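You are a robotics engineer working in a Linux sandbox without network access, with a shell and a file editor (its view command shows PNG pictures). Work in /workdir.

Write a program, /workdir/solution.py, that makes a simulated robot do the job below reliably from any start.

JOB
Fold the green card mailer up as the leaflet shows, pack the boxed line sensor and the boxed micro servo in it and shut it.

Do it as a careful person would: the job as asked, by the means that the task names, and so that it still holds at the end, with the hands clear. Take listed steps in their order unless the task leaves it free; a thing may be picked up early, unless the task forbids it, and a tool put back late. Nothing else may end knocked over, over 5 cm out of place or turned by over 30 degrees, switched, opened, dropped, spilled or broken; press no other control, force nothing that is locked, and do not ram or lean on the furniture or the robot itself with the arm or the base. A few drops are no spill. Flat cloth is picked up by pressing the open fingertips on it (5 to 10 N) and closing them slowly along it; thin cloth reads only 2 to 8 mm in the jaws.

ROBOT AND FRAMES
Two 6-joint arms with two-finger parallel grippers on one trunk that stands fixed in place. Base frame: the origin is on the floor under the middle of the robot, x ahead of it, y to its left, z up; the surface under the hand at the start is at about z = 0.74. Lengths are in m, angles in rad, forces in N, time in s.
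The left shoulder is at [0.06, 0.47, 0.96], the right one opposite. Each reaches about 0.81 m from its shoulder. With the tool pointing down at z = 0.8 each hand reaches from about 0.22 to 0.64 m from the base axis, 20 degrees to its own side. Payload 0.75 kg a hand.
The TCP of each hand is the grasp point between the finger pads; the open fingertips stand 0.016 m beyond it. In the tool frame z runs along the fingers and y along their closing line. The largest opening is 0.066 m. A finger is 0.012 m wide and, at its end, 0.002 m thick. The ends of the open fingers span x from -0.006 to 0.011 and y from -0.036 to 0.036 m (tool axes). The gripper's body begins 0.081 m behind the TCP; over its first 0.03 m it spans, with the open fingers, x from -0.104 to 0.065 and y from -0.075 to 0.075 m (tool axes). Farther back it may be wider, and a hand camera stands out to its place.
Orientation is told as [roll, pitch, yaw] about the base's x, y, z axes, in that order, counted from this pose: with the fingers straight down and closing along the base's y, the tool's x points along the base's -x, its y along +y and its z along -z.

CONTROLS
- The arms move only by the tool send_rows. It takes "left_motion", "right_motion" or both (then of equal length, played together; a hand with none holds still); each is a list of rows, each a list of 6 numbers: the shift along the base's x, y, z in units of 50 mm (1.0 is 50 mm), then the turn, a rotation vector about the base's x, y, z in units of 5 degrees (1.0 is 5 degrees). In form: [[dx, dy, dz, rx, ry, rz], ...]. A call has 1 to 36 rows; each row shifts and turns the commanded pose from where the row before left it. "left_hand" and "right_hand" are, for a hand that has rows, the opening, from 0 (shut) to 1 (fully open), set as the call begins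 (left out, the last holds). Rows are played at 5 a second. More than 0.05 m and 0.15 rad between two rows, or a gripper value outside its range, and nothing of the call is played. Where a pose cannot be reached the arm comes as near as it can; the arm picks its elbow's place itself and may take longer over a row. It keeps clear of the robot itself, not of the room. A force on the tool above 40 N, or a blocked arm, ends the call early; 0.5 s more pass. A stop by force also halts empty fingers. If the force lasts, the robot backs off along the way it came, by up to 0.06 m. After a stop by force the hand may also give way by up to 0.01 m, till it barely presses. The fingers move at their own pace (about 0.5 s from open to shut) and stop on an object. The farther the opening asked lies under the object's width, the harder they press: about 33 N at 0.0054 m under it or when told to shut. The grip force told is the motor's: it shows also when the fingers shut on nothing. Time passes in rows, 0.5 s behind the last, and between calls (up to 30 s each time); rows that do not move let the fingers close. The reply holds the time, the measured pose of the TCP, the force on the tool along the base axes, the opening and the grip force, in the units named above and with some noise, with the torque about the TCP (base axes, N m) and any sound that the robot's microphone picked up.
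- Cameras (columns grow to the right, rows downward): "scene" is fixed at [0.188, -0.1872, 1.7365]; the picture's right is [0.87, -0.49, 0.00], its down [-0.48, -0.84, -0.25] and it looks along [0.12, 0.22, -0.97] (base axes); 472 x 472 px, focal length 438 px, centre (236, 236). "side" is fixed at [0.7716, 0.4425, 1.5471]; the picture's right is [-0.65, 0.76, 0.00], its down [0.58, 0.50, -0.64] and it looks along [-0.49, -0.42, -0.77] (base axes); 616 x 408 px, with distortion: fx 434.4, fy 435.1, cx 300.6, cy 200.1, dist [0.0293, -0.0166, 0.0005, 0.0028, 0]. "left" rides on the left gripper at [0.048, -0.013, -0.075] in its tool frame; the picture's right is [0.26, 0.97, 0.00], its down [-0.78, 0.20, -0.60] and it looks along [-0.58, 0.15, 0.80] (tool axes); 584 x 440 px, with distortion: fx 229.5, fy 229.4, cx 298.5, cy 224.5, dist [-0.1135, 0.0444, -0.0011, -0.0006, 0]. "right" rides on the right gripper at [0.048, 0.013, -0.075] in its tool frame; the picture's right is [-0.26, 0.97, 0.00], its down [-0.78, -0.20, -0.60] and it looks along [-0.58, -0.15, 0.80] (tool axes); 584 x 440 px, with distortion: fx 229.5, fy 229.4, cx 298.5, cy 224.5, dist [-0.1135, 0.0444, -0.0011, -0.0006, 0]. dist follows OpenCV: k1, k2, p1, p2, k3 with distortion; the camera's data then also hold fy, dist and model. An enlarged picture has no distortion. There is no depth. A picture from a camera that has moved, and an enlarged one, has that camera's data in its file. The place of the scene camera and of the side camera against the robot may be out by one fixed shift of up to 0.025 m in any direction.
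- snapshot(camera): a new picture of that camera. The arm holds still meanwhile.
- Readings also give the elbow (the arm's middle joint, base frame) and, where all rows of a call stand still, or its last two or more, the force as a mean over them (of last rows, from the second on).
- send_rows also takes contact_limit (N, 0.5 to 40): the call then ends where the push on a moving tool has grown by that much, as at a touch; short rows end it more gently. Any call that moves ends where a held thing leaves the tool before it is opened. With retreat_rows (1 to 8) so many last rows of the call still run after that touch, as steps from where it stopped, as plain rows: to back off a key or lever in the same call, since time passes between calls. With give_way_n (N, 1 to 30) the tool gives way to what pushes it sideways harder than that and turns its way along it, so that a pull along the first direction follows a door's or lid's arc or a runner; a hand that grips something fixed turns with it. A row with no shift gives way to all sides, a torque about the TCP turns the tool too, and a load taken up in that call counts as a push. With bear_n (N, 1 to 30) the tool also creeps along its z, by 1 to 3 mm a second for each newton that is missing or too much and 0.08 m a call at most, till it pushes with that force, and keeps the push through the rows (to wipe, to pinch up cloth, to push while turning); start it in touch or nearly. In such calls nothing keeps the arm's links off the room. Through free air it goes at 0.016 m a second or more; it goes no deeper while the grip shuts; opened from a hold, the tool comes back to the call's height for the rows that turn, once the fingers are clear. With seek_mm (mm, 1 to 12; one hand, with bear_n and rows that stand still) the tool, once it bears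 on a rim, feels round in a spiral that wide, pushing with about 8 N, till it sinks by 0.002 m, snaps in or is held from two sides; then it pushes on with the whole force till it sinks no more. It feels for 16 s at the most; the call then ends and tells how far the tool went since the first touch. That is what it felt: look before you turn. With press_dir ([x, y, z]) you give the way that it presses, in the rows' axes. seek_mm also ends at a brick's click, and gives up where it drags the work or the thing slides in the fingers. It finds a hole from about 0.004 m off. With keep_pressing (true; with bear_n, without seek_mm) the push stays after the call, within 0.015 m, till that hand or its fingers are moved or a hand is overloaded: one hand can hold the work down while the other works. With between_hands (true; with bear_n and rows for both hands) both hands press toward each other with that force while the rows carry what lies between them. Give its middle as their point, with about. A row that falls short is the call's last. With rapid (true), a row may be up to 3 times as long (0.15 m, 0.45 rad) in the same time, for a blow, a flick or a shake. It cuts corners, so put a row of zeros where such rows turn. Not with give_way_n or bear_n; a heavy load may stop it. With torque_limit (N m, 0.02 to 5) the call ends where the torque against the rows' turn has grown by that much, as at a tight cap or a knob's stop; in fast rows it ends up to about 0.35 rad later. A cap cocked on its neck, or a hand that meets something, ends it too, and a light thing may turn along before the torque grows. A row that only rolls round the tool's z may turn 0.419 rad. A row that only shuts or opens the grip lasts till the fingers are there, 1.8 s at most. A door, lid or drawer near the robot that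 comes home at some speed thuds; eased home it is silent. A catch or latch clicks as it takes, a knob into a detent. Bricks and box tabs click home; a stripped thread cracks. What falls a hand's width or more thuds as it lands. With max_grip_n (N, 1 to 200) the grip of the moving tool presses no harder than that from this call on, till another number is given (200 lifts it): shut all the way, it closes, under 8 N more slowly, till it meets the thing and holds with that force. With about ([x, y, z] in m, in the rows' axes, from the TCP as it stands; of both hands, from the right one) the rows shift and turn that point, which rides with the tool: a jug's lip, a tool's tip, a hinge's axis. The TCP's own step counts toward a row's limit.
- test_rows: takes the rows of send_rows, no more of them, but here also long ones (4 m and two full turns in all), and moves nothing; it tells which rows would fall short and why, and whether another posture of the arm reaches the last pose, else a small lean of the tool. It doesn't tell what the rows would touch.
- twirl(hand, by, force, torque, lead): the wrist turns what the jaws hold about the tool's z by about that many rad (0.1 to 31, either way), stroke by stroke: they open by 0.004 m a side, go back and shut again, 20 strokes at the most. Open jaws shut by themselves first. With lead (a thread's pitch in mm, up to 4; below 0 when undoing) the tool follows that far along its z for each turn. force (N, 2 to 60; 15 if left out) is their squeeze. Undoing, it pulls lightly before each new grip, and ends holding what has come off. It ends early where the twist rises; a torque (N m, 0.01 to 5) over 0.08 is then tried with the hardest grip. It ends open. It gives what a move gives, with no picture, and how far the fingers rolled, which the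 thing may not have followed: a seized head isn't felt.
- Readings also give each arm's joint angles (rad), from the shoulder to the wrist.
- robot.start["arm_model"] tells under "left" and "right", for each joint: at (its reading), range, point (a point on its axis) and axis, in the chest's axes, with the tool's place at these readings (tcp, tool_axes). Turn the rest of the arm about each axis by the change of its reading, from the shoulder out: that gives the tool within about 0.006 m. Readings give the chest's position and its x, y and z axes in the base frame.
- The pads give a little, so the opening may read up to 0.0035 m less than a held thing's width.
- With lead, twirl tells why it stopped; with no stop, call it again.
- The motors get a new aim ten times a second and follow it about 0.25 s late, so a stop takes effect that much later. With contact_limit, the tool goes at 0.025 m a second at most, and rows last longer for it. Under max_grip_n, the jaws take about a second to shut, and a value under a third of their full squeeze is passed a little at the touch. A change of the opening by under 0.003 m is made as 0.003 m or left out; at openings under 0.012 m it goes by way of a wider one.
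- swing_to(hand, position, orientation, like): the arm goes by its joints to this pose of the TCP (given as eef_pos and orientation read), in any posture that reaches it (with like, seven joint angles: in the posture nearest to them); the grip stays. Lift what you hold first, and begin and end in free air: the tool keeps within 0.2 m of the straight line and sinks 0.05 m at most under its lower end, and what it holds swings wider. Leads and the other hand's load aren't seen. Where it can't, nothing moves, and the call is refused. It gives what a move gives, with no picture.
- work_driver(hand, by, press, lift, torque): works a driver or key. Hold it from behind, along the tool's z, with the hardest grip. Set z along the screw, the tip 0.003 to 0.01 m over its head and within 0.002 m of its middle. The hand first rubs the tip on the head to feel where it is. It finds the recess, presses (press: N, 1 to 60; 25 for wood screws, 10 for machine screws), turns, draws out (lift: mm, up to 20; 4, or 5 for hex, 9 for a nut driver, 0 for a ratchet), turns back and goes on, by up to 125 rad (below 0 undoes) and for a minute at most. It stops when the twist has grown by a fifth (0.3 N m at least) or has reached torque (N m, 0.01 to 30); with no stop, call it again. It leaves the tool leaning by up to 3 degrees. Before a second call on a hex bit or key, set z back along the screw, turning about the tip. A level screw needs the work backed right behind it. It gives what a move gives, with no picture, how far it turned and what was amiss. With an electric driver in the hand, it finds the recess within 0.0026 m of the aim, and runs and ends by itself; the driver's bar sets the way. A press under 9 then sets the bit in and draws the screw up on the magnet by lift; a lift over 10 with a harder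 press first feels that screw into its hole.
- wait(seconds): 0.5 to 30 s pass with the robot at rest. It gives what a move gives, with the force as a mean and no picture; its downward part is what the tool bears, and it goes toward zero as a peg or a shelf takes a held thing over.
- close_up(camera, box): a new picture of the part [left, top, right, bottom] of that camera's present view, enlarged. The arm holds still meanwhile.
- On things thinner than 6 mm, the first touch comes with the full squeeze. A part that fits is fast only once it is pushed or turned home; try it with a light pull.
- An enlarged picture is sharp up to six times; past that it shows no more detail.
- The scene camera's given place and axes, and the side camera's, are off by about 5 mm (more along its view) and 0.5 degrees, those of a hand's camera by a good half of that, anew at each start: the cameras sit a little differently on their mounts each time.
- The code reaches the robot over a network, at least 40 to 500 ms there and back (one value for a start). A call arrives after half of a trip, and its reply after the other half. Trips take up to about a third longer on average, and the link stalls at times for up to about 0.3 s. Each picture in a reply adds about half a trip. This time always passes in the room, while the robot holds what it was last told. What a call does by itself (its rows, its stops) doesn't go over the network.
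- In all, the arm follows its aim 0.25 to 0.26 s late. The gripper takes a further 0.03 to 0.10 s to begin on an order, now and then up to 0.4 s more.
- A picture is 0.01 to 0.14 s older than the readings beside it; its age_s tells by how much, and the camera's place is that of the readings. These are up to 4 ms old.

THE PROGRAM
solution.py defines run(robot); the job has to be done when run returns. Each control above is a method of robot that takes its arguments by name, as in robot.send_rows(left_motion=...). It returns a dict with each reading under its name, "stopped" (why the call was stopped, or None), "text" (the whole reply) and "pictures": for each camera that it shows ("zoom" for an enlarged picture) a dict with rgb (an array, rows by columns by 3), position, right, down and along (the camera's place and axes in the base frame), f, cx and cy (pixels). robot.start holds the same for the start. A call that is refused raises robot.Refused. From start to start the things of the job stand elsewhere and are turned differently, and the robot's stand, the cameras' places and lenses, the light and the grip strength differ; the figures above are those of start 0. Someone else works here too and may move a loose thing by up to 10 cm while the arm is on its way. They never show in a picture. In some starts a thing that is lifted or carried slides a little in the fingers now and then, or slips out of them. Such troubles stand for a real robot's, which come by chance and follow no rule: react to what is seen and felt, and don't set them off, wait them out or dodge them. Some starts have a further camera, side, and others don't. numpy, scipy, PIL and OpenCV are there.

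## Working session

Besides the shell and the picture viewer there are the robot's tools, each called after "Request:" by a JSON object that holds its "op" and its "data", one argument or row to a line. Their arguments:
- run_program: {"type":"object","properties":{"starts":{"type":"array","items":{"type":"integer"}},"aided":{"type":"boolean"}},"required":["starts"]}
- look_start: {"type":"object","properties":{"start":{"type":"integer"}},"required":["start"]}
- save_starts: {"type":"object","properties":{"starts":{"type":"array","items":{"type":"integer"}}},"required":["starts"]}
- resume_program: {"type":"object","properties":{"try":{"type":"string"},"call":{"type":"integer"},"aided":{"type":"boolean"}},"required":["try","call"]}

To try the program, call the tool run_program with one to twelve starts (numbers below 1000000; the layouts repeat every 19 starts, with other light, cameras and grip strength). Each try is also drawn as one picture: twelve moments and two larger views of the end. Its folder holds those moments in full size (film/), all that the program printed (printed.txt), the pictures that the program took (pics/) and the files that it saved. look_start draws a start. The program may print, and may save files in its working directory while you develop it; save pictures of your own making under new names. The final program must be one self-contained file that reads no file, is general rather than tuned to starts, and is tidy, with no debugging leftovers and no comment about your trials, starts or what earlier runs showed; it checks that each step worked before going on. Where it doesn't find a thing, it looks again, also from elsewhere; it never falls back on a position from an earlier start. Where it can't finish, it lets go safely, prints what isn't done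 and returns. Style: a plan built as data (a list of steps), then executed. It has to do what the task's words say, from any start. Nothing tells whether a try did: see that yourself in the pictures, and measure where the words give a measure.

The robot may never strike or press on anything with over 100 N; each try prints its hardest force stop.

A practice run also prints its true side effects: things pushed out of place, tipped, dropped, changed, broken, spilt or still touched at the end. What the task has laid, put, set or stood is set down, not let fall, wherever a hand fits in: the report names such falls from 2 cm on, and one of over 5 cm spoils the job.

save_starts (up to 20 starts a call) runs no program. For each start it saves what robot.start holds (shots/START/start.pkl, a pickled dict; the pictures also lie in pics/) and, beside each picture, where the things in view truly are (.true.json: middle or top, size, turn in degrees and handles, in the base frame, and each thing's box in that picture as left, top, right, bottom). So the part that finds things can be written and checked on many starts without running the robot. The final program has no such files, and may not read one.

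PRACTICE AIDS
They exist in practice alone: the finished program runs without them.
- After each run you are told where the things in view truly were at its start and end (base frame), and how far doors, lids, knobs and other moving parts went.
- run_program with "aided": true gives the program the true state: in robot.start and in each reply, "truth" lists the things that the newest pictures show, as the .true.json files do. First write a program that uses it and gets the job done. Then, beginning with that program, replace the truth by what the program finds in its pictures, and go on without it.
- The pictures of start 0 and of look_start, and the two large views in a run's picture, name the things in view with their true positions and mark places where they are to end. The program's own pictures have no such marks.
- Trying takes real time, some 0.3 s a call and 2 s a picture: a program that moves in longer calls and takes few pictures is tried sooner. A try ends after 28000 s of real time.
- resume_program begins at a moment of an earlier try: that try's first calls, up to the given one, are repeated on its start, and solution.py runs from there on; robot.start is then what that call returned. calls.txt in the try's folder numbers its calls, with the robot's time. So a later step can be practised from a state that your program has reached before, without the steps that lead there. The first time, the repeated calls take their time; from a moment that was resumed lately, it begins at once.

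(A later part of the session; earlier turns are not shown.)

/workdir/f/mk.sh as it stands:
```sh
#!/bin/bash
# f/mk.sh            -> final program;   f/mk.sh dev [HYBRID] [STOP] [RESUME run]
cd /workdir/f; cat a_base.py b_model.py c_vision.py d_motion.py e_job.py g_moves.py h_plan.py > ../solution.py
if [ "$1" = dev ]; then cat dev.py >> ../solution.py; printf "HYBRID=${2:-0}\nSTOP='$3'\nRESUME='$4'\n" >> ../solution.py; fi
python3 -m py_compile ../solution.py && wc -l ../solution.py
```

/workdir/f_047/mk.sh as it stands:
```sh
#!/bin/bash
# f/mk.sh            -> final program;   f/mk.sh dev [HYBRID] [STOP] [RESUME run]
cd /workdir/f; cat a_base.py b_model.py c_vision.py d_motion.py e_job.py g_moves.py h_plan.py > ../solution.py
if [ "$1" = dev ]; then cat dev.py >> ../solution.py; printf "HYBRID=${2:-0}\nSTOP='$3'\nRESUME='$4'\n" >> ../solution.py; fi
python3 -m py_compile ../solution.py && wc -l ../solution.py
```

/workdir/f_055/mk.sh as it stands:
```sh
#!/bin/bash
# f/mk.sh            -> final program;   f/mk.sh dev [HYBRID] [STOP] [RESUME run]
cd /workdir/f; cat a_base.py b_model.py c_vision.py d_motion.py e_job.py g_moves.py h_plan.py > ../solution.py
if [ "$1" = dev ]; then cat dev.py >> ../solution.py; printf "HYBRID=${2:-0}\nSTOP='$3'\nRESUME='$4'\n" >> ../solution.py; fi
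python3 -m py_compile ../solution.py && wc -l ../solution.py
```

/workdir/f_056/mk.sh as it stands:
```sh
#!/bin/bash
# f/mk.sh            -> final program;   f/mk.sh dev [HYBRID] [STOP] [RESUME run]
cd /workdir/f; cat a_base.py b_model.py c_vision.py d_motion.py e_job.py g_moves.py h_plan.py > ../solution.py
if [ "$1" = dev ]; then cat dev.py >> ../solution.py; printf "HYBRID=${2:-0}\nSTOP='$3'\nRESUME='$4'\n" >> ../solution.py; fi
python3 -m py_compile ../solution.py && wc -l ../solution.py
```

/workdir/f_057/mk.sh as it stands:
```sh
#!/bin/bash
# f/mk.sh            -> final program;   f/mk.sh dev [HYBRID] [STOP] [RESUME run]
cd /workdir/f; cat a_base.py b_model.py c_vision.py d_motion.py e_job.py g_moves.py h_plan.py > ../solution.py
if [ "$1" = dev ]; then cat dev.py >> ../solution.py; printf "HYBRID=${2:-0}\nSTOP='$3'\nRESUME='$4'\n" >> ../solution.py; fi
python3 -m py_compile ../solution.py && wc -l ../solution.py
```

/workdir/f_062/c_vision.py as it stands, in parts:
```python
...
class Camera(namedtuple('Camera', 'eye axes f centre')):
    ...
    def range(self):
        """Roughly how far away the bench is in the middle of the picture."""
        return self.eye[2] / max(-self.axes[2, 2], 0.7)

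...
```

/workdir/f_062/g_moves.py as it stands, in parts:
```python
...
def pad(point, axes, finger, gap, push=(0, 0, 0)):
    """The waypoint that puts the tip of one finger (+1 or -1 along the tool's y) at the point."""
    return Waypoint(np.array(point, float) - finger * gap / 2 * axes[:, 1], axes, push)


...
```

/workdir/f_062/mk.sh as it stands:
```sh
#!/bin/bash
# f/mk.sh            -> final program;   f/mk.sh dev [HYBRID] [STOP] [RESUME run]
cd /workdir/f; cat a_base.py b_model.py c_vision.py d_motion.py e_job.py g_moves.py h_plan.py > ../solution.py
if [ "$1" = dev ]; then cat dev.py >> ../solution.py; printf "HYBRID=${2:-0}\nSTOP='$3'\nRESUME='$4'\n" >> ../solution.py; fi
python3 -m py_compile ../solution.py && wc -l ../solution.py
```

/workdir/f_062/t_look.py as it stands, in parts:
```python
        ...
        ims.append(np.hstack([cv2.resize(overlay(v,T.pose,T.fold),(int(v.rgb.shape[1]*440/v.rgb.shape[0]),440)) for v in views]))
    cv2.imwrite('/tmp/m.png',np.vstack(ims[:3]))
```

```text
truly, at the end (base frame, m): green card mailer middle [0.381, 0.007, 0.741], turned -89.0 degrees; boxed line sensor middle [0.381, -0.027, 0.751], turned 1.0 degrees; green card mailer inside top [0.385, 0.007, 0.743], turned -89.0 degrees; boxed micro servo middle [0.384, 0.044, 0.751], turned -178.0 degrees; green card mailer left wall top middle [0.379, 0.097, 0.801], turned to 82.2 degrees (shut 90.0, open 0.0); green card mailer right wall top middle [0.383, -0.083, 0.801], turned to 81.3 degrees (shut 90.0, open 0.0); green card mailer left front ear middle [0.347, 0.096, 0.771], turned to 89.4 degrees (shut 90.0, open 0.0); green card mailer left outer wall middle [0.379, 0.1, 0.771], turned to 89.6 degrees (shut 90.0, open 0.0); green card mailer left inner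 wall middle [0.379, 0.093, 0.772], turned to 97.1 degrees (shut 90.0, open 0.0); green card mailer left lid wing middle [0.38, 0.087, 0.777], turned to 93.9 degrees (shut 90.0, open 0.0); green card mailer right front ear middle [0.351, -0.084, 0.771], turned to 89.4 degrees (shut 90.0, open 0.0); green card mailer left back ear middle [0.409, 0.098, 0.769], turned to 89.5 degrees (shut 90.0, open 0.0); green card mailer right outer wall middle [0.383, -0.087, 0.771], turned to 89.6 degrees (shut 90.0, open 0.0); green card mailer right inner wall middle [0.383, -0.08, 0.773], turned to 97.9 degrees (shut 90.0, open 0.0); green card mailer right lid wing middle [0.384, -0.074, 0.777], turned to 94.4 degrees (shut 90.0, open 0.0); green card mailer right back ear middle [0.413, -0.083, 0.769], turned to 89.5 degrees (shut 90.0, open 0.0)
truly, parts that move: green card mailer left back ear turns from 90 (shut) to 0 (open) degrees: 0 at the start, -63.1 to 155.7 on the way, 89.5 at the end; green card mailer left wall top turns from 90 (shut) to 0 (open) degrees: 0 at the start, -0.2 to 98.7 on the way, 82.2 at the end; green card mailer left inner wall turns from 90 (shut) to 0 (open) degrees: 0 at the start, 0 to 109 on the way, 97.1 at the end; green card mailer left outer wall turns from 90 (shut) to 0 (open) degrees: -0 at the start, -0.1 to 90.7 on the way, 89.6 at the end; green card mailer left lid wing turns from 90 (shut) to 0 (open) degrees: 0 at the start, -20.6 to 161.5 on the way, 93.9 at the end; green card mailer right back ear turns from 90 (shut) to 0 (open) degrees: 0 at the start, -63.8 to 153.8 on the way, 89.5 at the end; green card mailer right inner wall turns from 90 (shut) to 0 (open) degrees: 0 at the start, 0 to 109.3 on the way, 97.9 at the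 end; green card mailer right wall top turns from 90 (shut) to 0 (open) degrees: 0 at the start, -1 to 98.6 on the way, 81.3 at the end
The mailer is folded, packed and shut.

start 110: the program ran to its end; ended at 910 s after 463 calls; force stops 0; side effects: none; picture: runs/063_start110/film.png
truly, at the start (base frame, m): green card mailer middle [0.357, -0.054, 0.741], turned -120.0 degrees; boxed line sensor middle [0.397, -0.279, 0.748], turned -62.0 degrees; green card mailer inside top [0.36, -0.056, 0.743], turned -120.0 degrees; boxed micro servo middle [0.465, 0.324, 0.748], turned -69.0 degrees; green card mailer right back ear middle [0.37, -0.194, 0.741], turned to 0.0 degrees (shut 90.0, open 0.0); green card mailer left inner wall middle [0.452, 0.108, 0.741], turned to 0.0 degrees (shut 90.0, open 0.0); green card mailer left front ear middle [0.343, 0.085, 0.741], turned to -0.0 degrees (shut 90.0, open 0.0); green card mailer left wall top middle [0.436, 0.08, 0.741], turned to 0.0 degrees (shut 90.0, open 0.0); green card mailer right outer wall middle [0.294, -0.16, 0.741], turned to -0.0 degrees (shut 90.0, open 0.0); green card mailer right lid wing middle [0.447, -0.228, 0.741], turned to 0.0 degrees (shut 90.0, open 0.0); green card mailer left outer wall middle [0.419, 0.052, 0.741], turned to -0.0 degrees (shut 90.0, open 0.0); green card mailer right wall top middle [0.277, -0.189, 0.741], turned to 0.0 degrees (shut 90.0, open 0.0); green card mailer back wall middle [0.429, -0.097, 0.741], turned to -0.0 degrees (shut 90.0, open 0.0); green card mailer right inner wall middle [0.261, -0.216, 0.741], turned to 0.0 degrees (shut 90.0, open 0.0); green card mailer lid middle [0.499, -0.138, 0.741], turned to -0.0 degrees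 (shut 90.0, open 0.0); green card mailer right front ear middle [0.228, -0.11, 0.741], turned to -0.0 degrees (shut 90.0, open 0.0)
truly, at the end (base frame, m): green card mailer middle [0.381, 0.0, 0.741], turned -88.0 degrees; boxed line sensor middle [0.382, -0.032, 0.751], turned 4.0 degrees; green card mailer inside top [0.385, 0.0, 0.743], turned -88.0 degrees; boxed micro servo middle [0.383, 0.049, 0.751], turned -168.0 degrees; green card mailer left lid wing middle [0.376, 0.082, 0.817], turned to 89.1 degrees (shut 90.0, open 0.0); green card mailer left wall top middle [0.378, 0.09, 0.801], turned to 82.4 degrees (shut 90.0, open 0.0); green card mailer right lid wing middle [0.382, -0.082, 0.817], turned to 90.6 degrees (shut 90.0, open 0.0); green card mailer right wall top middle [0.384, -0.09, 0.801], turned to 83.7 degrees (shut 90.0, open 0.0); green card mailer left outer wall middle [0.378, 0.093, 0.771], turned to 89.6 degrees (shut 90.0, open 0.0); green card mailer left front ear middle [0.346, 0.089, 0.772], turned to 89.4 degrees (shut 90.0, open 0.0); green card mailer right front ear middle [0.352, -0.091, 0.772], turned to 89.4 degrees (shut 90.0, open 0.0); green card mailer left inner wall middle [0.378, 0.086, 0.772], turned to 96.8 degrees (shut 90.0, open 0.0); green card mailer right outer wall middle [0.384, -0.094, 0.771], turned to 89.6 degrees (shut 90.0, open 0.0); green card mailer left back ear middle [0.408, 0.091, 0.769], turned to 89.5 degrees (shut 90.0, open 0.0); green card mailer right inner wall middle [0.384, -0.086, 0.772], turned to 95.5 degrees (shut 90.0, open 0.0); green card mailer right back ear middle [0.414, -0.089, 0.769], turned to 89.5 degrees (shut 90.0, open 0.0)
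truly, parts that move: green card mailer right back ear turns from 90 (shut) to 0 (open) degrees: 0 at the start, -63.8 to 152.1 on the way, 89.5 at the end; green card mailer left inner wall turns from 90 (shut) to 0 (open) degrees: 0 at the start, 0 to 104.9 on the way, 96.8 at the end; green card mailer left front ear turns from 90 (shut) to 0 (open) degrees: -0 at the start, -68.1 to 153.7 on the way, 89.4 at the end; green card mailer left wall top turns from 90 (shut) to 0 (open) degrees: 0 at the start, -0.2 to 98.5 on the way, 82.4 at the end; green card mailer right outer wall turns from 90 (shut) to 0 (open) degrees: -0 at the start, -0.1 to 90.8 on the way, 89.6 at the end; green card mailer right lid wing turns from 90 (shut) to 0 (open) degrees: 0 at the start, 0 to 157.8 on the way, 90.6 at the end; green card mailer left outer wall turns from 90 (shut) to 0 (open) degrees: -0 at the start, -0 to 90.7 on the way, 89.6 at the end; green card mailer right wall top turns from 90 (shut) to 0 (open) degrees: 0 at the start, -0.9 to 99 on the way, 83.7 at the end
Setback while trying to shut the lid: the tuck flap does not bend far enough
Setback while trying to shut the lid: the lid catches on the way down
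Setback while trying to shut the lid: the lid catches on the way down
Stopping: could not shut the lid.
Not done: shut the lid; press the lid home

start 111: the program ran to its end; ended at 923 s after 451 calls; force stops 0; side effects: none; picture: runs/063_start111/film.png
truly, at the start (base frame, m): green card mailer middle [0.327, 0.015, 0.741], turned -103.0 degrees; boxed line sensor middle [0.391, -0.33, 0.748], turned -123.0 degrees; green card mailer inside top [0.331, 0.014, 0.743], turned -103.0 degrees; boxed micro servo middle [0.396, 0.341, 0.748], turned -74.0 degrees; green card mailer right back ear middle [0.381, -0.114, 0.741], turned to 0.0 degrees (shut 90.0, open 0.0); green card mailer right lid wing middle [0.465, -0.124, 0.741], turned to 0.0 degrees (shut 90.0, open 0.0); green card mailer right wall top middle [0.291, -0.137, 0.741], turned to 0.0 degrees (shut 90.0, open 0.0); green card mailer right outer wall middle [0.299, -0.105, 0.741], turned to -0.0 degrees (shut 90.0, open 0.0); green card mailer right inner wall middle [0.284, -0.168, 0.741], turned to 0.0 degrees (shut 90.0, open 0.0); green card mailer left wall top middle [0.363, 0.167, 0.741], turned to 0.0 degrees (shut 90.0, open 0.0); green card mailer left inner wall middle [0.371, 0.198, 0.741], turned to 0.0 degrees (shut 90.0, open 0.0); green card mailer left outer wall middle [0.356, 0.135, 0.741], turned to -0.0 degrees (shut 90.0, open 0.0); green card mailer left back ear middle [0.434, 0.107, 0.741], turned to 0.0 degrees (shut 90.0, open 0.0); green card mailer back wall middle [0.409, -0.004, 0.741], turned to -0.0 degrees (shut 90.0, open 0.0); green card mailer left front ear middle [0.274, 0.145, 0.741], turned to -0.0 degrees (shut 90.0, open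 0.0); green card mailer lid middle [0.488, -0.023, 0.741], turned to -0.0 degrees (shut 90.0, open 0.0)
truly, at the end (base frame, m): green card mailer middle [0.394, 0.007, 0.741], turned -87.0 degrees; boxed line sensor middle [0.387, -0.032, 0.751], turned -3.0 degrees; green card mailer inside top [0.398, 0.007, 0.743], turned -87.0 degrees; boxed micro servo middle [0.397, 0.045, 0.751], turned -178.0 degrees; green card mailer left wall top middle [0.388, 0.097, 0.801], turned to 87.4 degrees (shut 90.0, open 0.0); green card mailer right wall top middle [0.399, -0.083, 0.801], turned to 83.0 degrees (shut 90.0, open 0.0); green card mailer left front ear middle [0.356, 0.095, 0.771], turned to 89.4 degrees (shut 90.0, open 0.0); green card mailer left outer wall middle [0.388, 0.101, 0.771], turned to 89.5 degrees (shut 90.0, open 0.0); green card mailer left inner wall middle [0.389, 0.093, 0.772], turned to 91.9 degrees (shut 90.0, open 0.0); green card mailer left lid wing middle [0.39, 0.088, 0.777], turned to 92.4 degrees (shut 90.0, open 0.0); green card mailer right front ear middle [0.366, -0.085, 0.771], turned to 89.7 degrees (shut 90.0, open 0.0); green card mailer right outer wall middle [0.399, -0.086, 0.771], turned to 89.6 degrees (shut 90.0, open 0.0); green card mailer left back ear middle [0.418, 0.099, 0.769], turned to 89.5 degrees (shut 90.0, open 0.0); green card mailer right inner wall middle [0.398, -0.079, 0.772], turned to 96.2 degrees (shut 90.0, open 0.0); green card mailer right lid wing middle [0.399, -0.074, 0.777], turned to 92.5 degrees (shut 90.0, open 0.0); green card mailer right back ear middle [0.428, -0.081, 0.769], turned to 89.5 degrees (shut 90.0, open 0.0)
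truly, parts that move: green card mailer right back ear turns from 90 (shut) to 0 (open) degrees: 0 at the start, -64.3 to 153.8 on the way, 89.5 at the end; green card mailer right lid wing turns from 90 (shut) to 0 (open) degrees: 0 at the start, -1.7 to 158.5 on the way, 92.5 at the end; green card mailer right wall top turns from 90 (shut) to 0 (open) degrees: 0 at the start, -1 to 98.7 on the way, 83 at the end; green card mailer right outer wall turns from 90 (shut) to 0 (open) degrees: -0 at the start, -1.2 to 91.5 on the way, 89.6 at the end; green card mailer right inner wall turns from 90 (shut) to 0 (open) degrees: 0 at the start, 0 to 109.2 on the way, 96.2 at the end; green card mailer left wall top turns from 90 (shut) to 0 (open) degrees: 0 at the start, -0.2 to 97.5 on the way, 87.4 at the end; green card mailer left inner wall turns from 90 (shut) to 0 (open) degrees: 0 at the start, 0 to 109.6 on the way, 91.9 at the end; green card mailer left outer wall turns from 90 (shut) to 0 (open) degrees: -0 at the start, -0 to 90.9 on the way, 89.5 at the end
Setback while trying to pack the boxed line sensor: the boxed line sensor is not between the fingers
Setback while trying to pack the boxed line sensor: the boxed line sensor is not between the fingers
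The mailer is folded, packed and shut.
```

```bash
cd /workdir; ls runs/063_start102 runs/063_start102/film; ls runs/063_start102/pics | tail -30; tail -70 runs/063_start102/calls.txt | cut -c1-200
```

```text
runs/063_start102:
calls.txt
film
film.png
pics
printed.txt
solution.py

runs/063_start102/film:
00_0s.png
01_52s.png
02_86s.png
03_127s.png
04_185s.png
05_271s.png
06_338s.png
07_476s.png
08_659s.png
09_814s.png
10_960s.png
11_1085s.png
465_zoom.json
465_zoom.png
466_zoom.json
466_zoom.png
467_zoom.json
467_zoom.png
469_zoom.json
469_zoom.png
481_zoom.json
481_zoom.png
482_zoom.json
482_zoom.png
483_zoom.json
483_zoom.png
486_zoom.json
486_zoom.png
498_zoom.json
498_zoom.png
499_zoom.json
499_zoom.png
500_zoom.json
500_zoom.png
502_zoom.json
502_zoom.png
515_zoom.json
515_zoom.png
516_zoom.json
516_zoom.png
517_zoom.json
517_zoom.png
396 943.1 s close_up
397 946.5 s send_rows
398 946.9 s close_up
399 947.5 s close_up
400 948.1 s close_up
401 954.6 s send_rows
402 955.0 s close_up
403 956.8 s send_rows
404 958.3 s send_rows
405 960.2 s send_rows
406 961.4 s send_rows
407 962.5 s send_rows
408 963.7 s send_rows
409 965.3 s send_rows
410 968.0 s send_rows
411 970.0 s send_rows
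412 970.4 s close_up
413 971.0 s close_up
414 971.7 s close_up
415 976.4 s send_rows
416 976.8 s close_up
417 978.7 s send_rows
418 980.2 s send_rows
419 982.5 s send_rows
420 985.5 s send_rows
421 986.8 s send_rows
422 990.3 s send_rows
423 993.8 s send_rows
424 996.1 s send_rows
425 997.8 s send_rows
426 1001.4 s send_rows
427 1005.6 s send_rows
428 1006.0 s close_up
429 1006.6 s close_up
430 1007.4 s close_up
431 1013.0 s send_rows
432 1013.4 s close_up
433 1016.2 s send_rows
434 1017.7 s send_rows
435 1020.0 s send_rows
436 1023.0 s send_rows
437 1024.3 s send_rows
438 1026.5 s send_rows
439 1030.0 s send_rows
440 1032.4 s send_rows
441 1034.1 s send_rows
442 1037.8 s send_rows
443 1042.0 s send_rows
444 1042.6 s close_up
445 1043.2 s close_up
446 1043.9 s close_up
447 1049.5 s send_rows
448 1049.9 s close_up
449 1052.6 s send_rows
450 1054.1 s send_rows
451 1056.4 s send_rows
452 1059.4 s send_rows
453 1060.7 s send_rows
454 1062.6 s send_rows
455 1066.2 s send_rows
456 1068.5 s send_rows
457 1070.2 s send_rows
458 1073.8 s send_rows
459 1077.9 s send_rows
460 1078.4 s close_up
461 1078.9 s close_up
462 1079.6 s close_up
463 1082.7 s send_rows
464 1083.9 s send_rows
465 1085.2 s send_rows
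```

View /workdir/runs/063_start102/film.png

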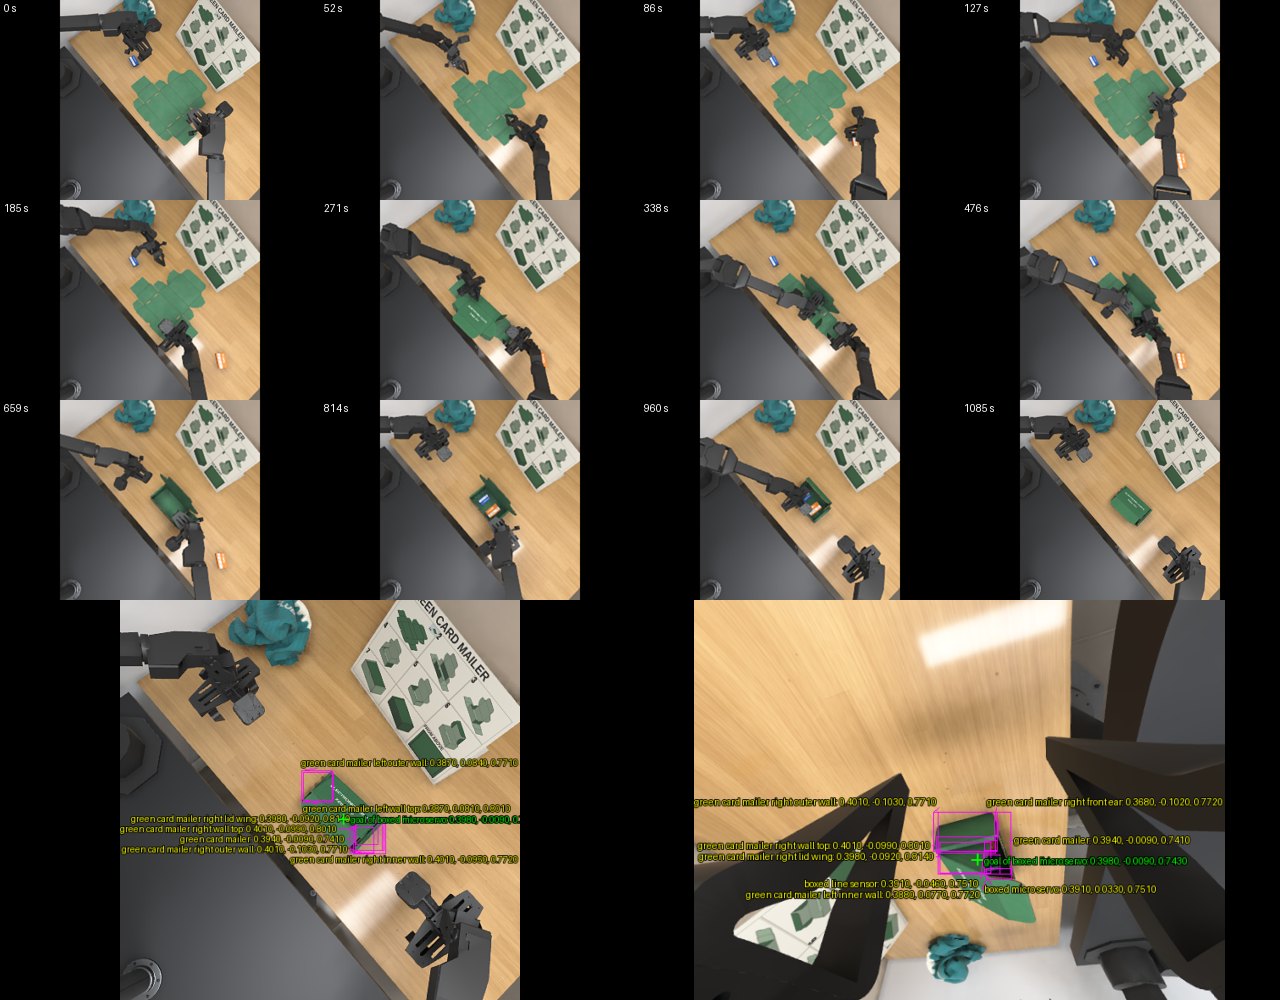

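```bash
cd /workdir; cat > /tmp/last.py <<'E'
import sys,glob,cv2,numpy as np,os
run=sys.argv[1]; n=int(sys.argv[2])
fs=sorted(glob.glob(f'runs/{run}/pics/*_zoom.png'),key=lambda f:int(os.path.basename(f).split('_')[0]))
ids=[int(os.path.basename(f).split('_')[0]) for f in fs]
tr=[(i) for i in range(len(fs)-2) if ids[i+1]==ids[i]+1 and ids[i+2]==ids[i]+2]
tr=tr[-n:]
rows=[]
for i in tr:
    ims=[]
    for f in fs[i:i+3]:
        im=cv2.imread(f); im=cv2.resize(im,(int(im.shape[1]*330/im.shape[0]),330),interpolation=cv2.INTER_AREA); cv2.putText(im,os.path.basename(f)[:3],(5,20),0,.6,(0,0,255),2); ims.append(im)
    rows.append(np.hstack(ims))
w=max(r.shape[1] for r in rows)
cv2.imwrite('/tmp/m.png',np.vstack([np.pad(r,((0,0),(0,w-r.shape[1]),(0,0))) for r in rows]))
E
python3 /tmp/last.py 063_start102 4; cp /tmp/m.png /tmp/m102.png; python3 /tmp/last.py 063_start110 5; cp /tmp/m.png /tmp/m110.png; cat f/dev.py
```

```text
# ======== development wrapper (not part of the final program)
import os, pickle, glob, sys, json, time as _time
SHORT={'front':'F','back':'B','lid':'lid','tuck':'tk'}
for _s in HANDS:
    for _a,_b in(('outer','o'),('top','t'),('inner','i'),('front ear','fe'),('back ear','be'),('wing','w')): SHORT[f'{_s} {_a}']=_s[0].upper()+_b
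TRUE={'fold':{},'pose':None,'parts':{}}
def _truth(r):
    for t in r.get('truth',[]):
        n=t['name'].replace('green card mailer','').strip()
        if 'now' in t: TRUE['fold'][n.replace(' wall top',' top').replace(' wall','').replace('lid wing','wing').replace(' flap','')]=t['now']
        elif n=='': TRUE['pose']=np.array([t['centre'][0]*1e3,t['centre'][1]*1e3,(t['yaw']+270)%360-180]); TRUE['tilt']=t['tilt']
        elif 'boxed' in n: TRUE['parts'][n]=np.array([t['centre'][0]*1e3,t['centre'][1]*1e3,t['yaw'],t['centre'][2]*1e3-740])
def _f(v,n=0): return '['+' '.join(f'{x:.{n}f}' for x in np.ravel(v))+']'
def _fold(f): return ' '.join(f'{SHORT[k]}{f[k]:.0f}' for k in CREASES if k in f and abs(f[k])>2.5)
def log(*a):
    with open('log.txt','a') as f: print(*a,file=f)
class Spy:
    def __init__(s,r): s.r=r; s.start=r.start; s.Refused=r.Refused; s.t=r.start['time_s']; _truth(r.start); s.pics=[]; s.text=''
    def __getattr__(s,n):
        def call(**k):
            r=getattr(s.r,n)(**k); _truth(r); s.t=r.get('time_s',s.t)
            if n=='close_up': s.pics=s.pics[-2:]+[r['pictures']['zoom']['rgb']]
            else: s.text+=' '.join(l for l in r['text'].split('\n') if not l.startswith(('stops so','time_s','left_','right_','left joints','right joints','chest','taken')))[:150]; s.last=r
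            return r
        return call
def _wrap(cls,name,after):
    old=getattr(cls,name)
    def new(s,*a,**k):
        try: r=old(s,*a,**k)
        except Exception as e: after(s,a,k,e); raise
        after(s,a,k,r); return r
    setattr(cls,name,new)
def _moved(rig,a,k,r):
    fr=sys._getframe(2)
    while fr.f_code.co_name in('move','approach','new','make_up','_smove'): fr=fr.f_back
    o=f'  {rig.robot.t:.0f} {fr.f_code.co_name}:{fr.f_lineno}'
    for h in a[0] if isinstance(a[0],dict) else []:
        arm=rig.arms[h]; tip=arm.pose()[0]; e=tip-tip_pose(h,arm.target())[0]
        if JOB.pose is not None: tip=np.r_[JOB.to_mailer_frame(tip)[:2],tip[2]]
        o+=f" {h[0]}{_f(tip)}e{_f(e)}F{_f(rig.robot.last[h+'_wrist_force'])}g{arm.gap:.0f}"
    if TRUE['pose'] is not None: o+=f" M{_f(TRUE['pose'])}{'/%d'%TRUE['tilt'] if TRUE['tilt'] else ''} "+_fold({k:v for k,v in TRUE['fold'].items() if abs(v-LASTF.get(k,0))>2.5})
    log(o,rig.robot.text); rig.robot.text=''
LASTF={}
def _surveyed(job,a,k,r):
    sp=job.rig.robot; o=f"{sp.t:.1f} SURVEY {_f(job.pose,1)} q{r if isinstance(r,float) else 0:.2f} {_fold(job.fold)}"
    if TRUE['pose'] is not None:
        o+=f" | dpose{_f(job.pose-TRUE['pose'],1)} "+' '.join(f'{SHORT[k]}:{v:.0f}/{job.fold[k]:.0f}' for k,v in TRUE['fold'].items() if abs(v-job.fold[k])>4)
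    log(o); LASTF.update(TRUE['fold'])
    pickle.dump({'views':[(tuple(v.camera),cv2.imencode('.png',p)[1]) for v,p in zip(job.views,sp.pics)],'true':TRUE,'before':BEFORE,'outcomes':a,'pose':job.pose,'fold':job.fold},open(f'survey_{sp.t:06.1f}.pkl','wb'))
    BEFORE.update(pose=job.pose.copy(),fold=dict(job.fold))
    if isinstance(r,Exception) and not HYBRID: return
    if HYBRID and TRUE['pose'] is not None:
        job.fold.update({k:v for k,v in TRUE['fold'].items() if abs(v-job.fold[k])>4})
def _save(job,a,k,r):
    sp=job.rig.robot
    d={k:v for k,v in job.__dict__.items() if k not in('rig','views','parts','packed','calibrate','locate','survey','load','tumbled')}
    pickle.dump({'job':d,'parts':{p.name:v for p,v in job.parts.items()},'packed':{p.name:v for p,v in job.packed.items()},'scene':tuple(job.rig.scene),'arms':{h:a.__dict__ for h,a in job.rig.arms.items()},'true':TRUE,'shapes':job.rig.shapes,'lenses':{k:tuple(v) for k,v in job.rig.lenses.items()},'mounts':job.rig.mounts},open(f'state_{sp.t:06.1f}.pkl','wb'))
    if job.packed: log('   packed',{p.name[6:]:_f(v) for p,v in job.packed.items()})
BEFORE={}
_tl=Job.to_lookout
def _to_lookout(s,*a): TRUE['fold'].clear(); _tl(s,*a)
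Job.to_lookout=_to_lookout
_wrap(Rig,'move',_moved); _wrap(Rig,'wait',_moved); _wrap(Job,'survey',_surveyed); _wrap(Job,'check_contents',_save)
_wrap(Job,'calibrate',lambda j,a,k,r:log('CAL',_f(j.pose,1),TRUE['pose'],*[_f(x.errors*([1e3]*6+[1]*3+[1e3]*3)) for x in j.rig.arms.values()],r or ''))
_wrap(Job,'follow',lambda j,a,k,r:log('FOLLOW',_f(j.pose,1),TRUE['pose'],r or ''))
_wrap(Job,'sight_with',lambda j,a,k,r:r or log('   no sight',a))
_wrap(Job,'locate',lambda j,a,k,r:log('LOCATE',a[0].name,r if isinstance(r,Exception) else _f(r),TRUE['parts'].get(a[0].name)))
_Site=Site.__init__
def _site(s,job,hand,attempt):
    _Site(s,job,hand,attempt); st=sys._getframe(1).f_locals.get('step')
    if st:
        log('STEP',st.name,attempt)
        if STOP and STOP in st.name: raise SystemExit
Site.__init__=_site
_print=print
def print(*a,**k):
    _print(*a,**k)
    if not k: log('PRINT',*a)
_run=run; _Job=Job.__init__
def run(robot):
    global JOB
    sp=Spy(robot)
    def init(s,r):
        global JOB
        JOB=s
        if sp.t<1: return _Job(s,r)
        fs=[f for f in glob.glob(f"/workdir/runs/{RESUME}_start{os.getcwd().split('start')[1].split('_')[0]}/state_*.pkl") if abs(float(f[-10:-4])-sp.t)<4]; d=pickle.load(open(fs[0],'rb'))
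        s.rig=Rig.__new__(Rig); s.rig.robot=r; s.rig.scene=Camera(*d['scene']); s.rig.shapes=d['shapes']; s.rig.lenses={k:Camera(*v) for k,v in d['lenses'].items()}; s.rig.mounts=d['mounts']; s.rig.clicks=0; s.rig.arms={}
        for h in HANDS: s.rig.arms[h]=Arm.__new__(Arm); s.rig.arms[h].__dict__.update(d['arms'][h]); s.rig.arms[h].read(r.start); s.rig.arms[h].restart()
        s.__dict__.update(d['job']); P={p.name:p for p in(SERVO,SENSOR)}; s.parts={P[k]:v for k,v in d['parts'].items()}; s.packed={P[k]:np.array([4.,P[k].berth,0]) for k in d['packed']}; TRUE.update(d['true']); s.views=[]; s.load=None; s.tumbled=set()
        s.calibrate=lambda:None; loc=s.locate; n=[0]
        def locate(p):
            n[0]+=1
            if n[0]>2: return loc(p)
        s.locate=locate; sv=s.survey
        def survey(*a):
            sv(*a)
            if not a: s.check_contents()
        s.survey=survey
    Job.__init__=init
    try: _run(sp)
    except SystemExit: pass
    print('t',sp.t,{k:v for k,v in JOB.tries.items() if v>1})
FINE=os.path.exists('/workdir/FINE') and open('/workdir/FINE').read().split()
_note=Rig.note
def _fine(s,reply):
    r=_note(s,reply); names=[]; fr=sys._getframe(1)
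    while fr: names.append(fr.f_code.co_name); fr=fr.f_back
    Rig.ROWS_PER_CALL=36
    if FINE and any(n in names for n in FINE) and 'approach' not in names:
        o='      .'
        for h,arm in s.arms.items():
            tip=arm.pose()[0]; o+=f" {h[0]}{_f(np.r_[JOB.to_mailer_frame(tip)[:2],tip[2]])}F{_f(reply[h+'_wrist_force'])}"
        log(o,f"M{_f(TRUE['pose'])}/{TRUE['tilt']}",_fold({k:TRUE['fold'][k] for k in('back','lid','tuck') if k in TRUE['fold']}),(reply['stopped'] or '')[:18])
    return r
Rig.note=_fine

if os.path.exists('/workdir/MISPLACE'):
    _lay=lay_in_berth; _seen=set()
    def lay_in_berth(part,site):
        if part in _seen: return _lay(part,site)
        _seen.add(part); v=part.berth*SIGN[site.hand]
        u,v,yaw=(-14,v,8) if part is SENSOR else (-8,v-14,-35)
        axes=leaning(-14,0,270+yaw); site.move(60,[((u,v,30),axes)],carrying=True)
        b=site.place(((u,v,0),axes),site.hand); put_down(site.job,b.tip,b.axes)
        site.move(150, [((-12, v, 100), INTO_TRAY), ((-30, 160, 140), INTO_TRAY)])

if os.path.exists('/workdir/SABOTAGE'):
    _n=int(os.getcwd().split('start')[1].split('_')[0]); SAB=json.load(open('/workdir/SABOTAGE')).get(str(_n),[])
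    _src=open('/workdir/solution.py').read()
    if 'underbent' in SAB:
        _s=_src[_src.index('def shut_lid('):_src.index('def press_lid(')].replace('def shut_lid','def bad_shut').replace('40, 62, 116','46, 62, 80').replace(', on_tuck(88, 41, 2, 7), on_tuck(104, 40, 2, 6)','').replace('expect(corner, 12','expect(corner, 92')
        exec(_s); PLAN[-2]=PLAN[-2]._replace(action=lambda site:(shut_lid if site.attempt else bad_shut)(site))
    _sm=Site.move; _cnt=Counter()
    def _smove(s,*a,**k):
        name=sys._getframe(1).f_code.co_name; _cnt[name]+=1
        if 'nostroke' in SAB and name=='roll_side' and a[0]==20 and len(a[1])==1: return
        for item in SAB:
            if item[0]==name and item[1]==_cnt[name]:
                log('SABOTAGE',item)
                if item[2]=='drop':
                    _sm(s,150,[((-15,160,100),INTO_TRAY),((item[3],item[4],100),INTO_TRAY)],rest=1); _sm(s,100,[((item[3],item[4],100),INTO_TRAY)],gap=66,rest=3); _sm(s,100,[((item[3],item[4],100),INTO_TRAY)],gap=0,rest=3)
                elif item[2]=='part': _sm(s,a[0],a[1][:item[3]],rest=1)
                else: _sm(s,*a,**k)
                raise Setback('sabotage')
        _sm(s,*a,**k)
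    Site.move=_smove
```

View /tmp/m102.png

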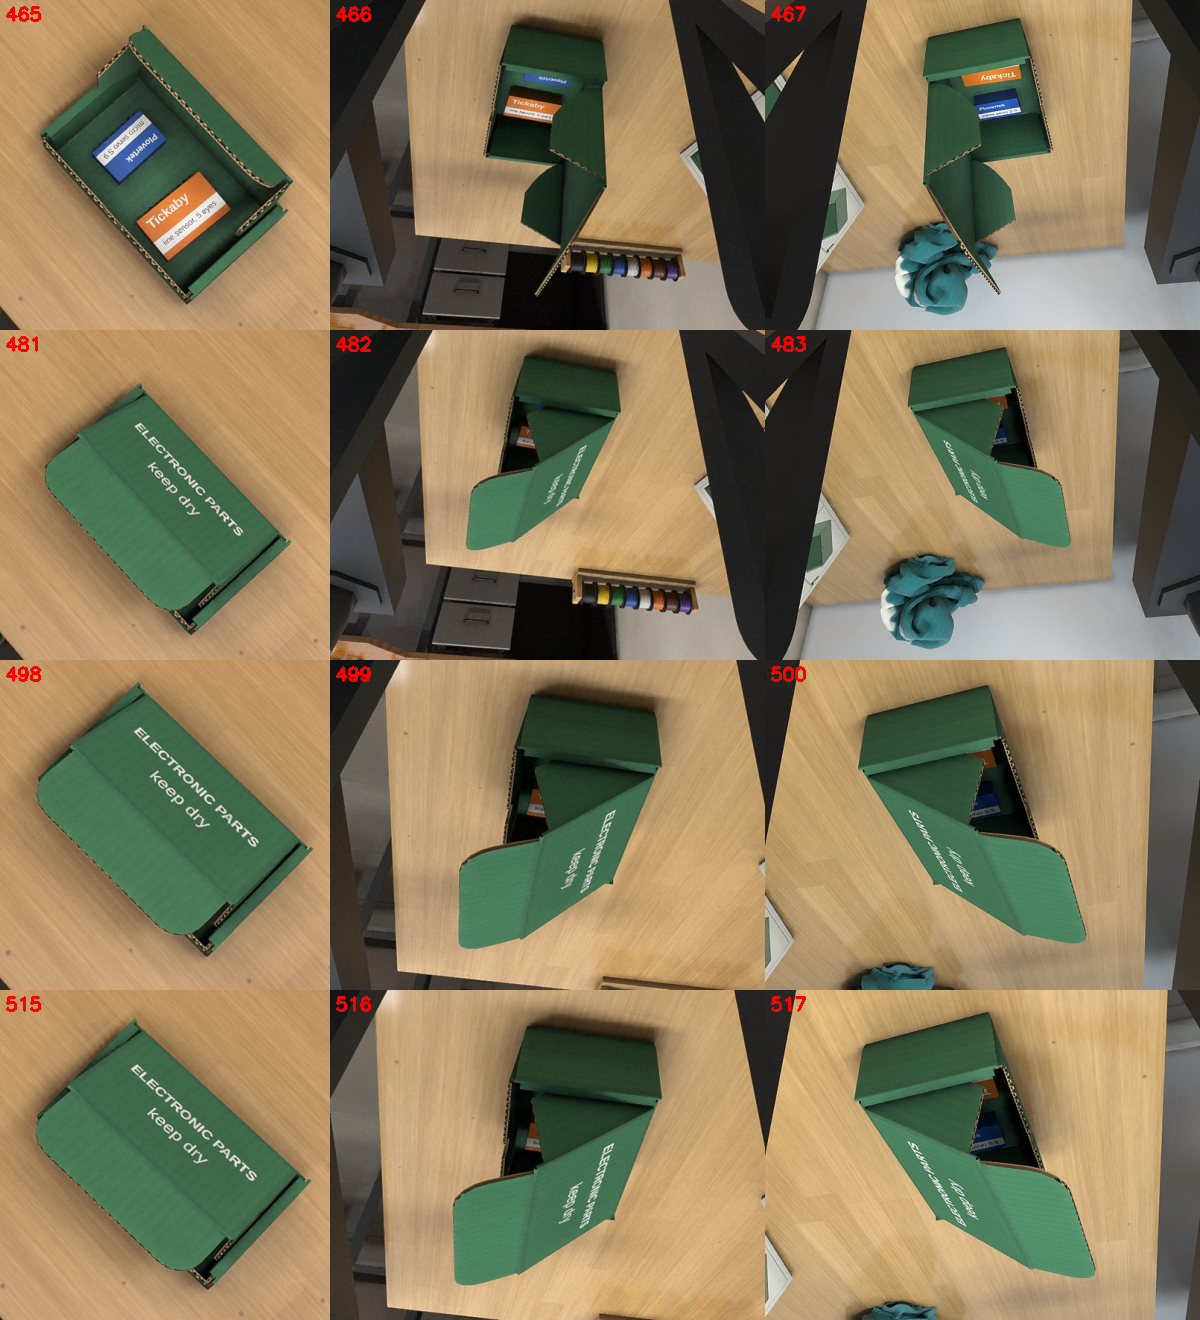

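View /tmp/m110.png

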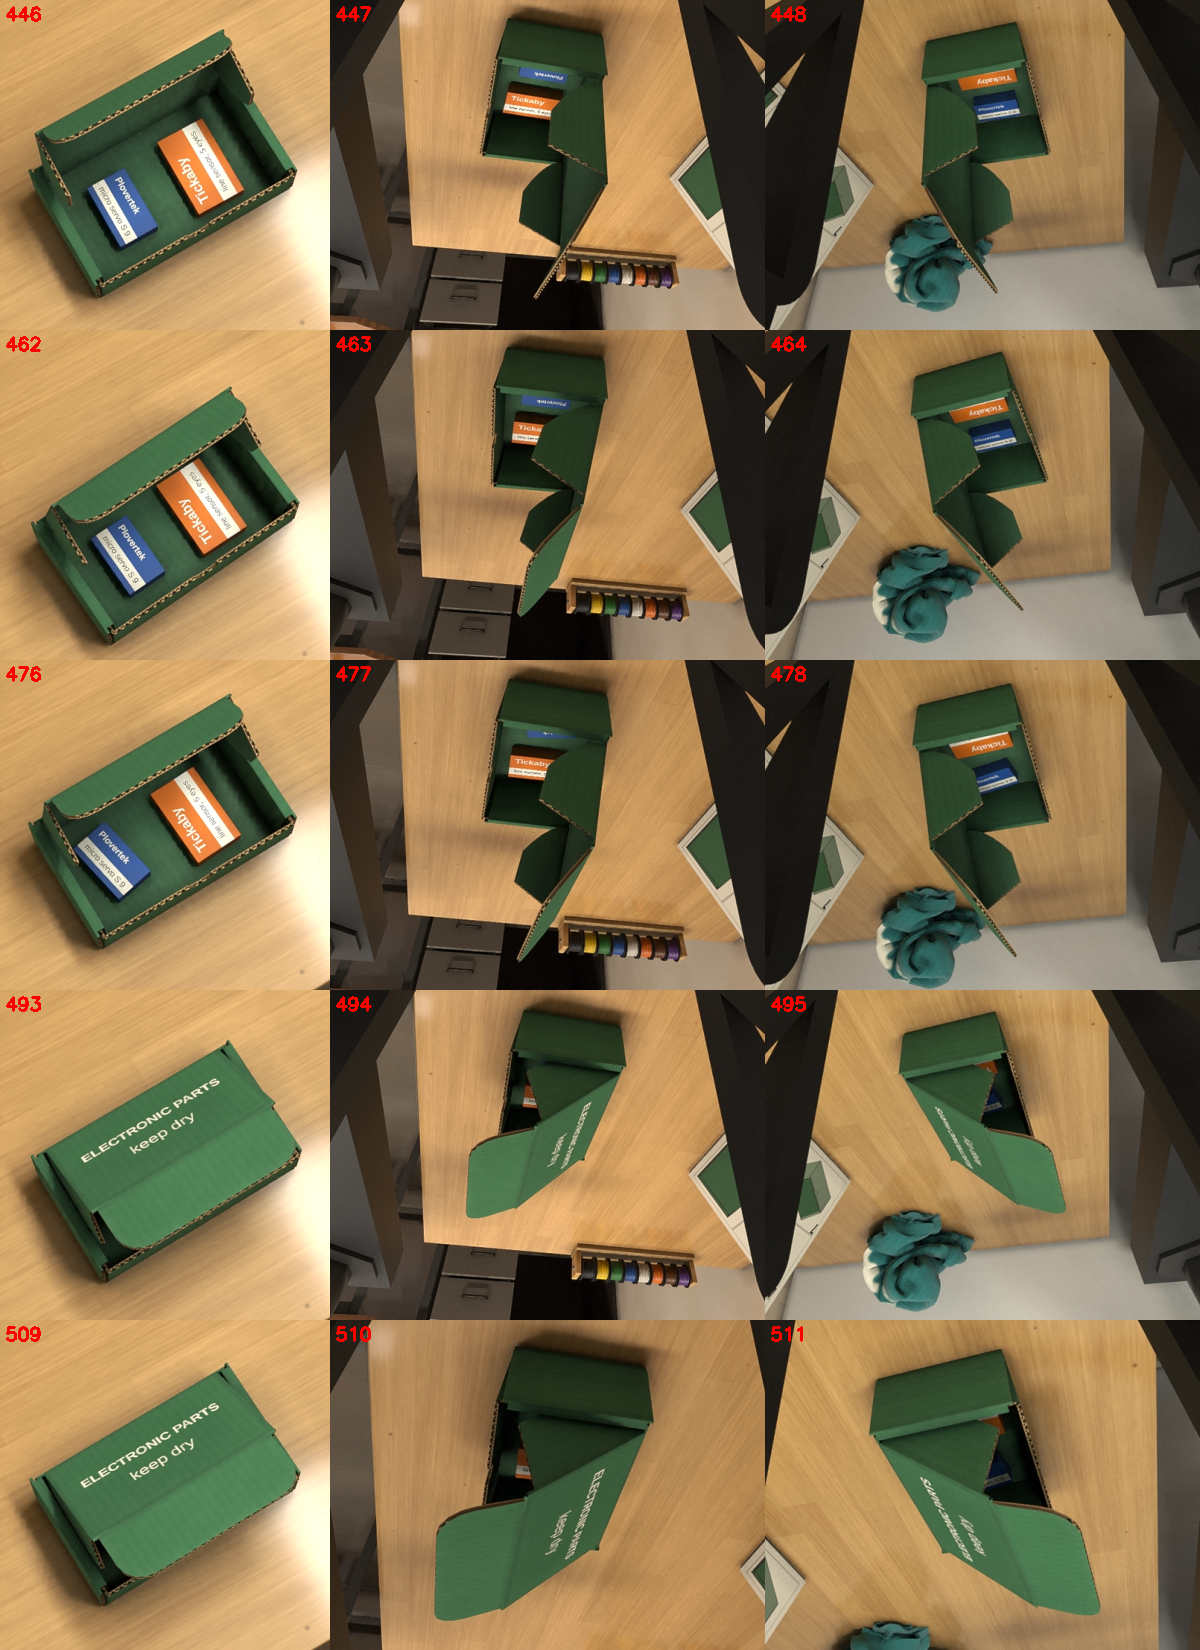

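```bash
cd /workdir; cp -r f f_063; f/mk.sh dev 0 '' ''; ls FINE MISPLACE SABOTAGE 2>&1; grep -n "def shut_lid" -A48 solution.py | grep -n "site.move\|expect(\|hold_ledge\|approach" | cut -c1-110
```

```text
1917 ../solution.py
ls: cannot access 'FINE': No such file or directory
ls: cannot access 'MISPLACE': No such file or directory
ls: cannot access 'SABOTAGE': No such file or directory
26:1512-    def expect(waypoint, leeway, trouble):
28:1514-            site.move(80, [(waypoint.tip + 30 * Z, waypoint.axes), overhead], gap=wide)
29:1515-            site.move(100, hold=OFF_LEDGE)
33:1519-    site.approach([((-20, 170, 250), over_lid(15)), overhead], TO_LEDGE, wide, 0)
34:1520-    hold_ledge(site, [on_tuck(10, 50)])
35:1521-    site.move(50, [on_tuck(38, 43), on_tuck(68, 42, 1.5, 6), on_tuck(88, 41, 2, 7), on_tuck(104, 40, 2
37:1523-    site.move(50, [corner], gap=gap, rest=1)
38:1524-    expect(corner, 12, 'the tuck flap does not bend far enough')
41:1527-    site.move(50, swing, rest=2)
42:1528-    expect(swing[-1], 9, 'the lid catches on the way down')
43:1529-    site.move(50, [on_lid(12, 80, 10, 2)], rest=1)
44:1530-    site.move(50, [on_lid(6, 84, 3, 2.5), on_lid(0, 86, 0, 6)], rest=1)
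46:1532-    site.move(80, [((-50, 0, 70), over_lid(0)), ((-50, 40, 130), over_lid(0))], rest=2)
47:1533-    site.move(100, hold=OFF_LEDGE)
51:1899:        _s=_src[_src.index('def shut_lid('):_src.index('def press_lid(')].replace('def shut_lid','def 
```

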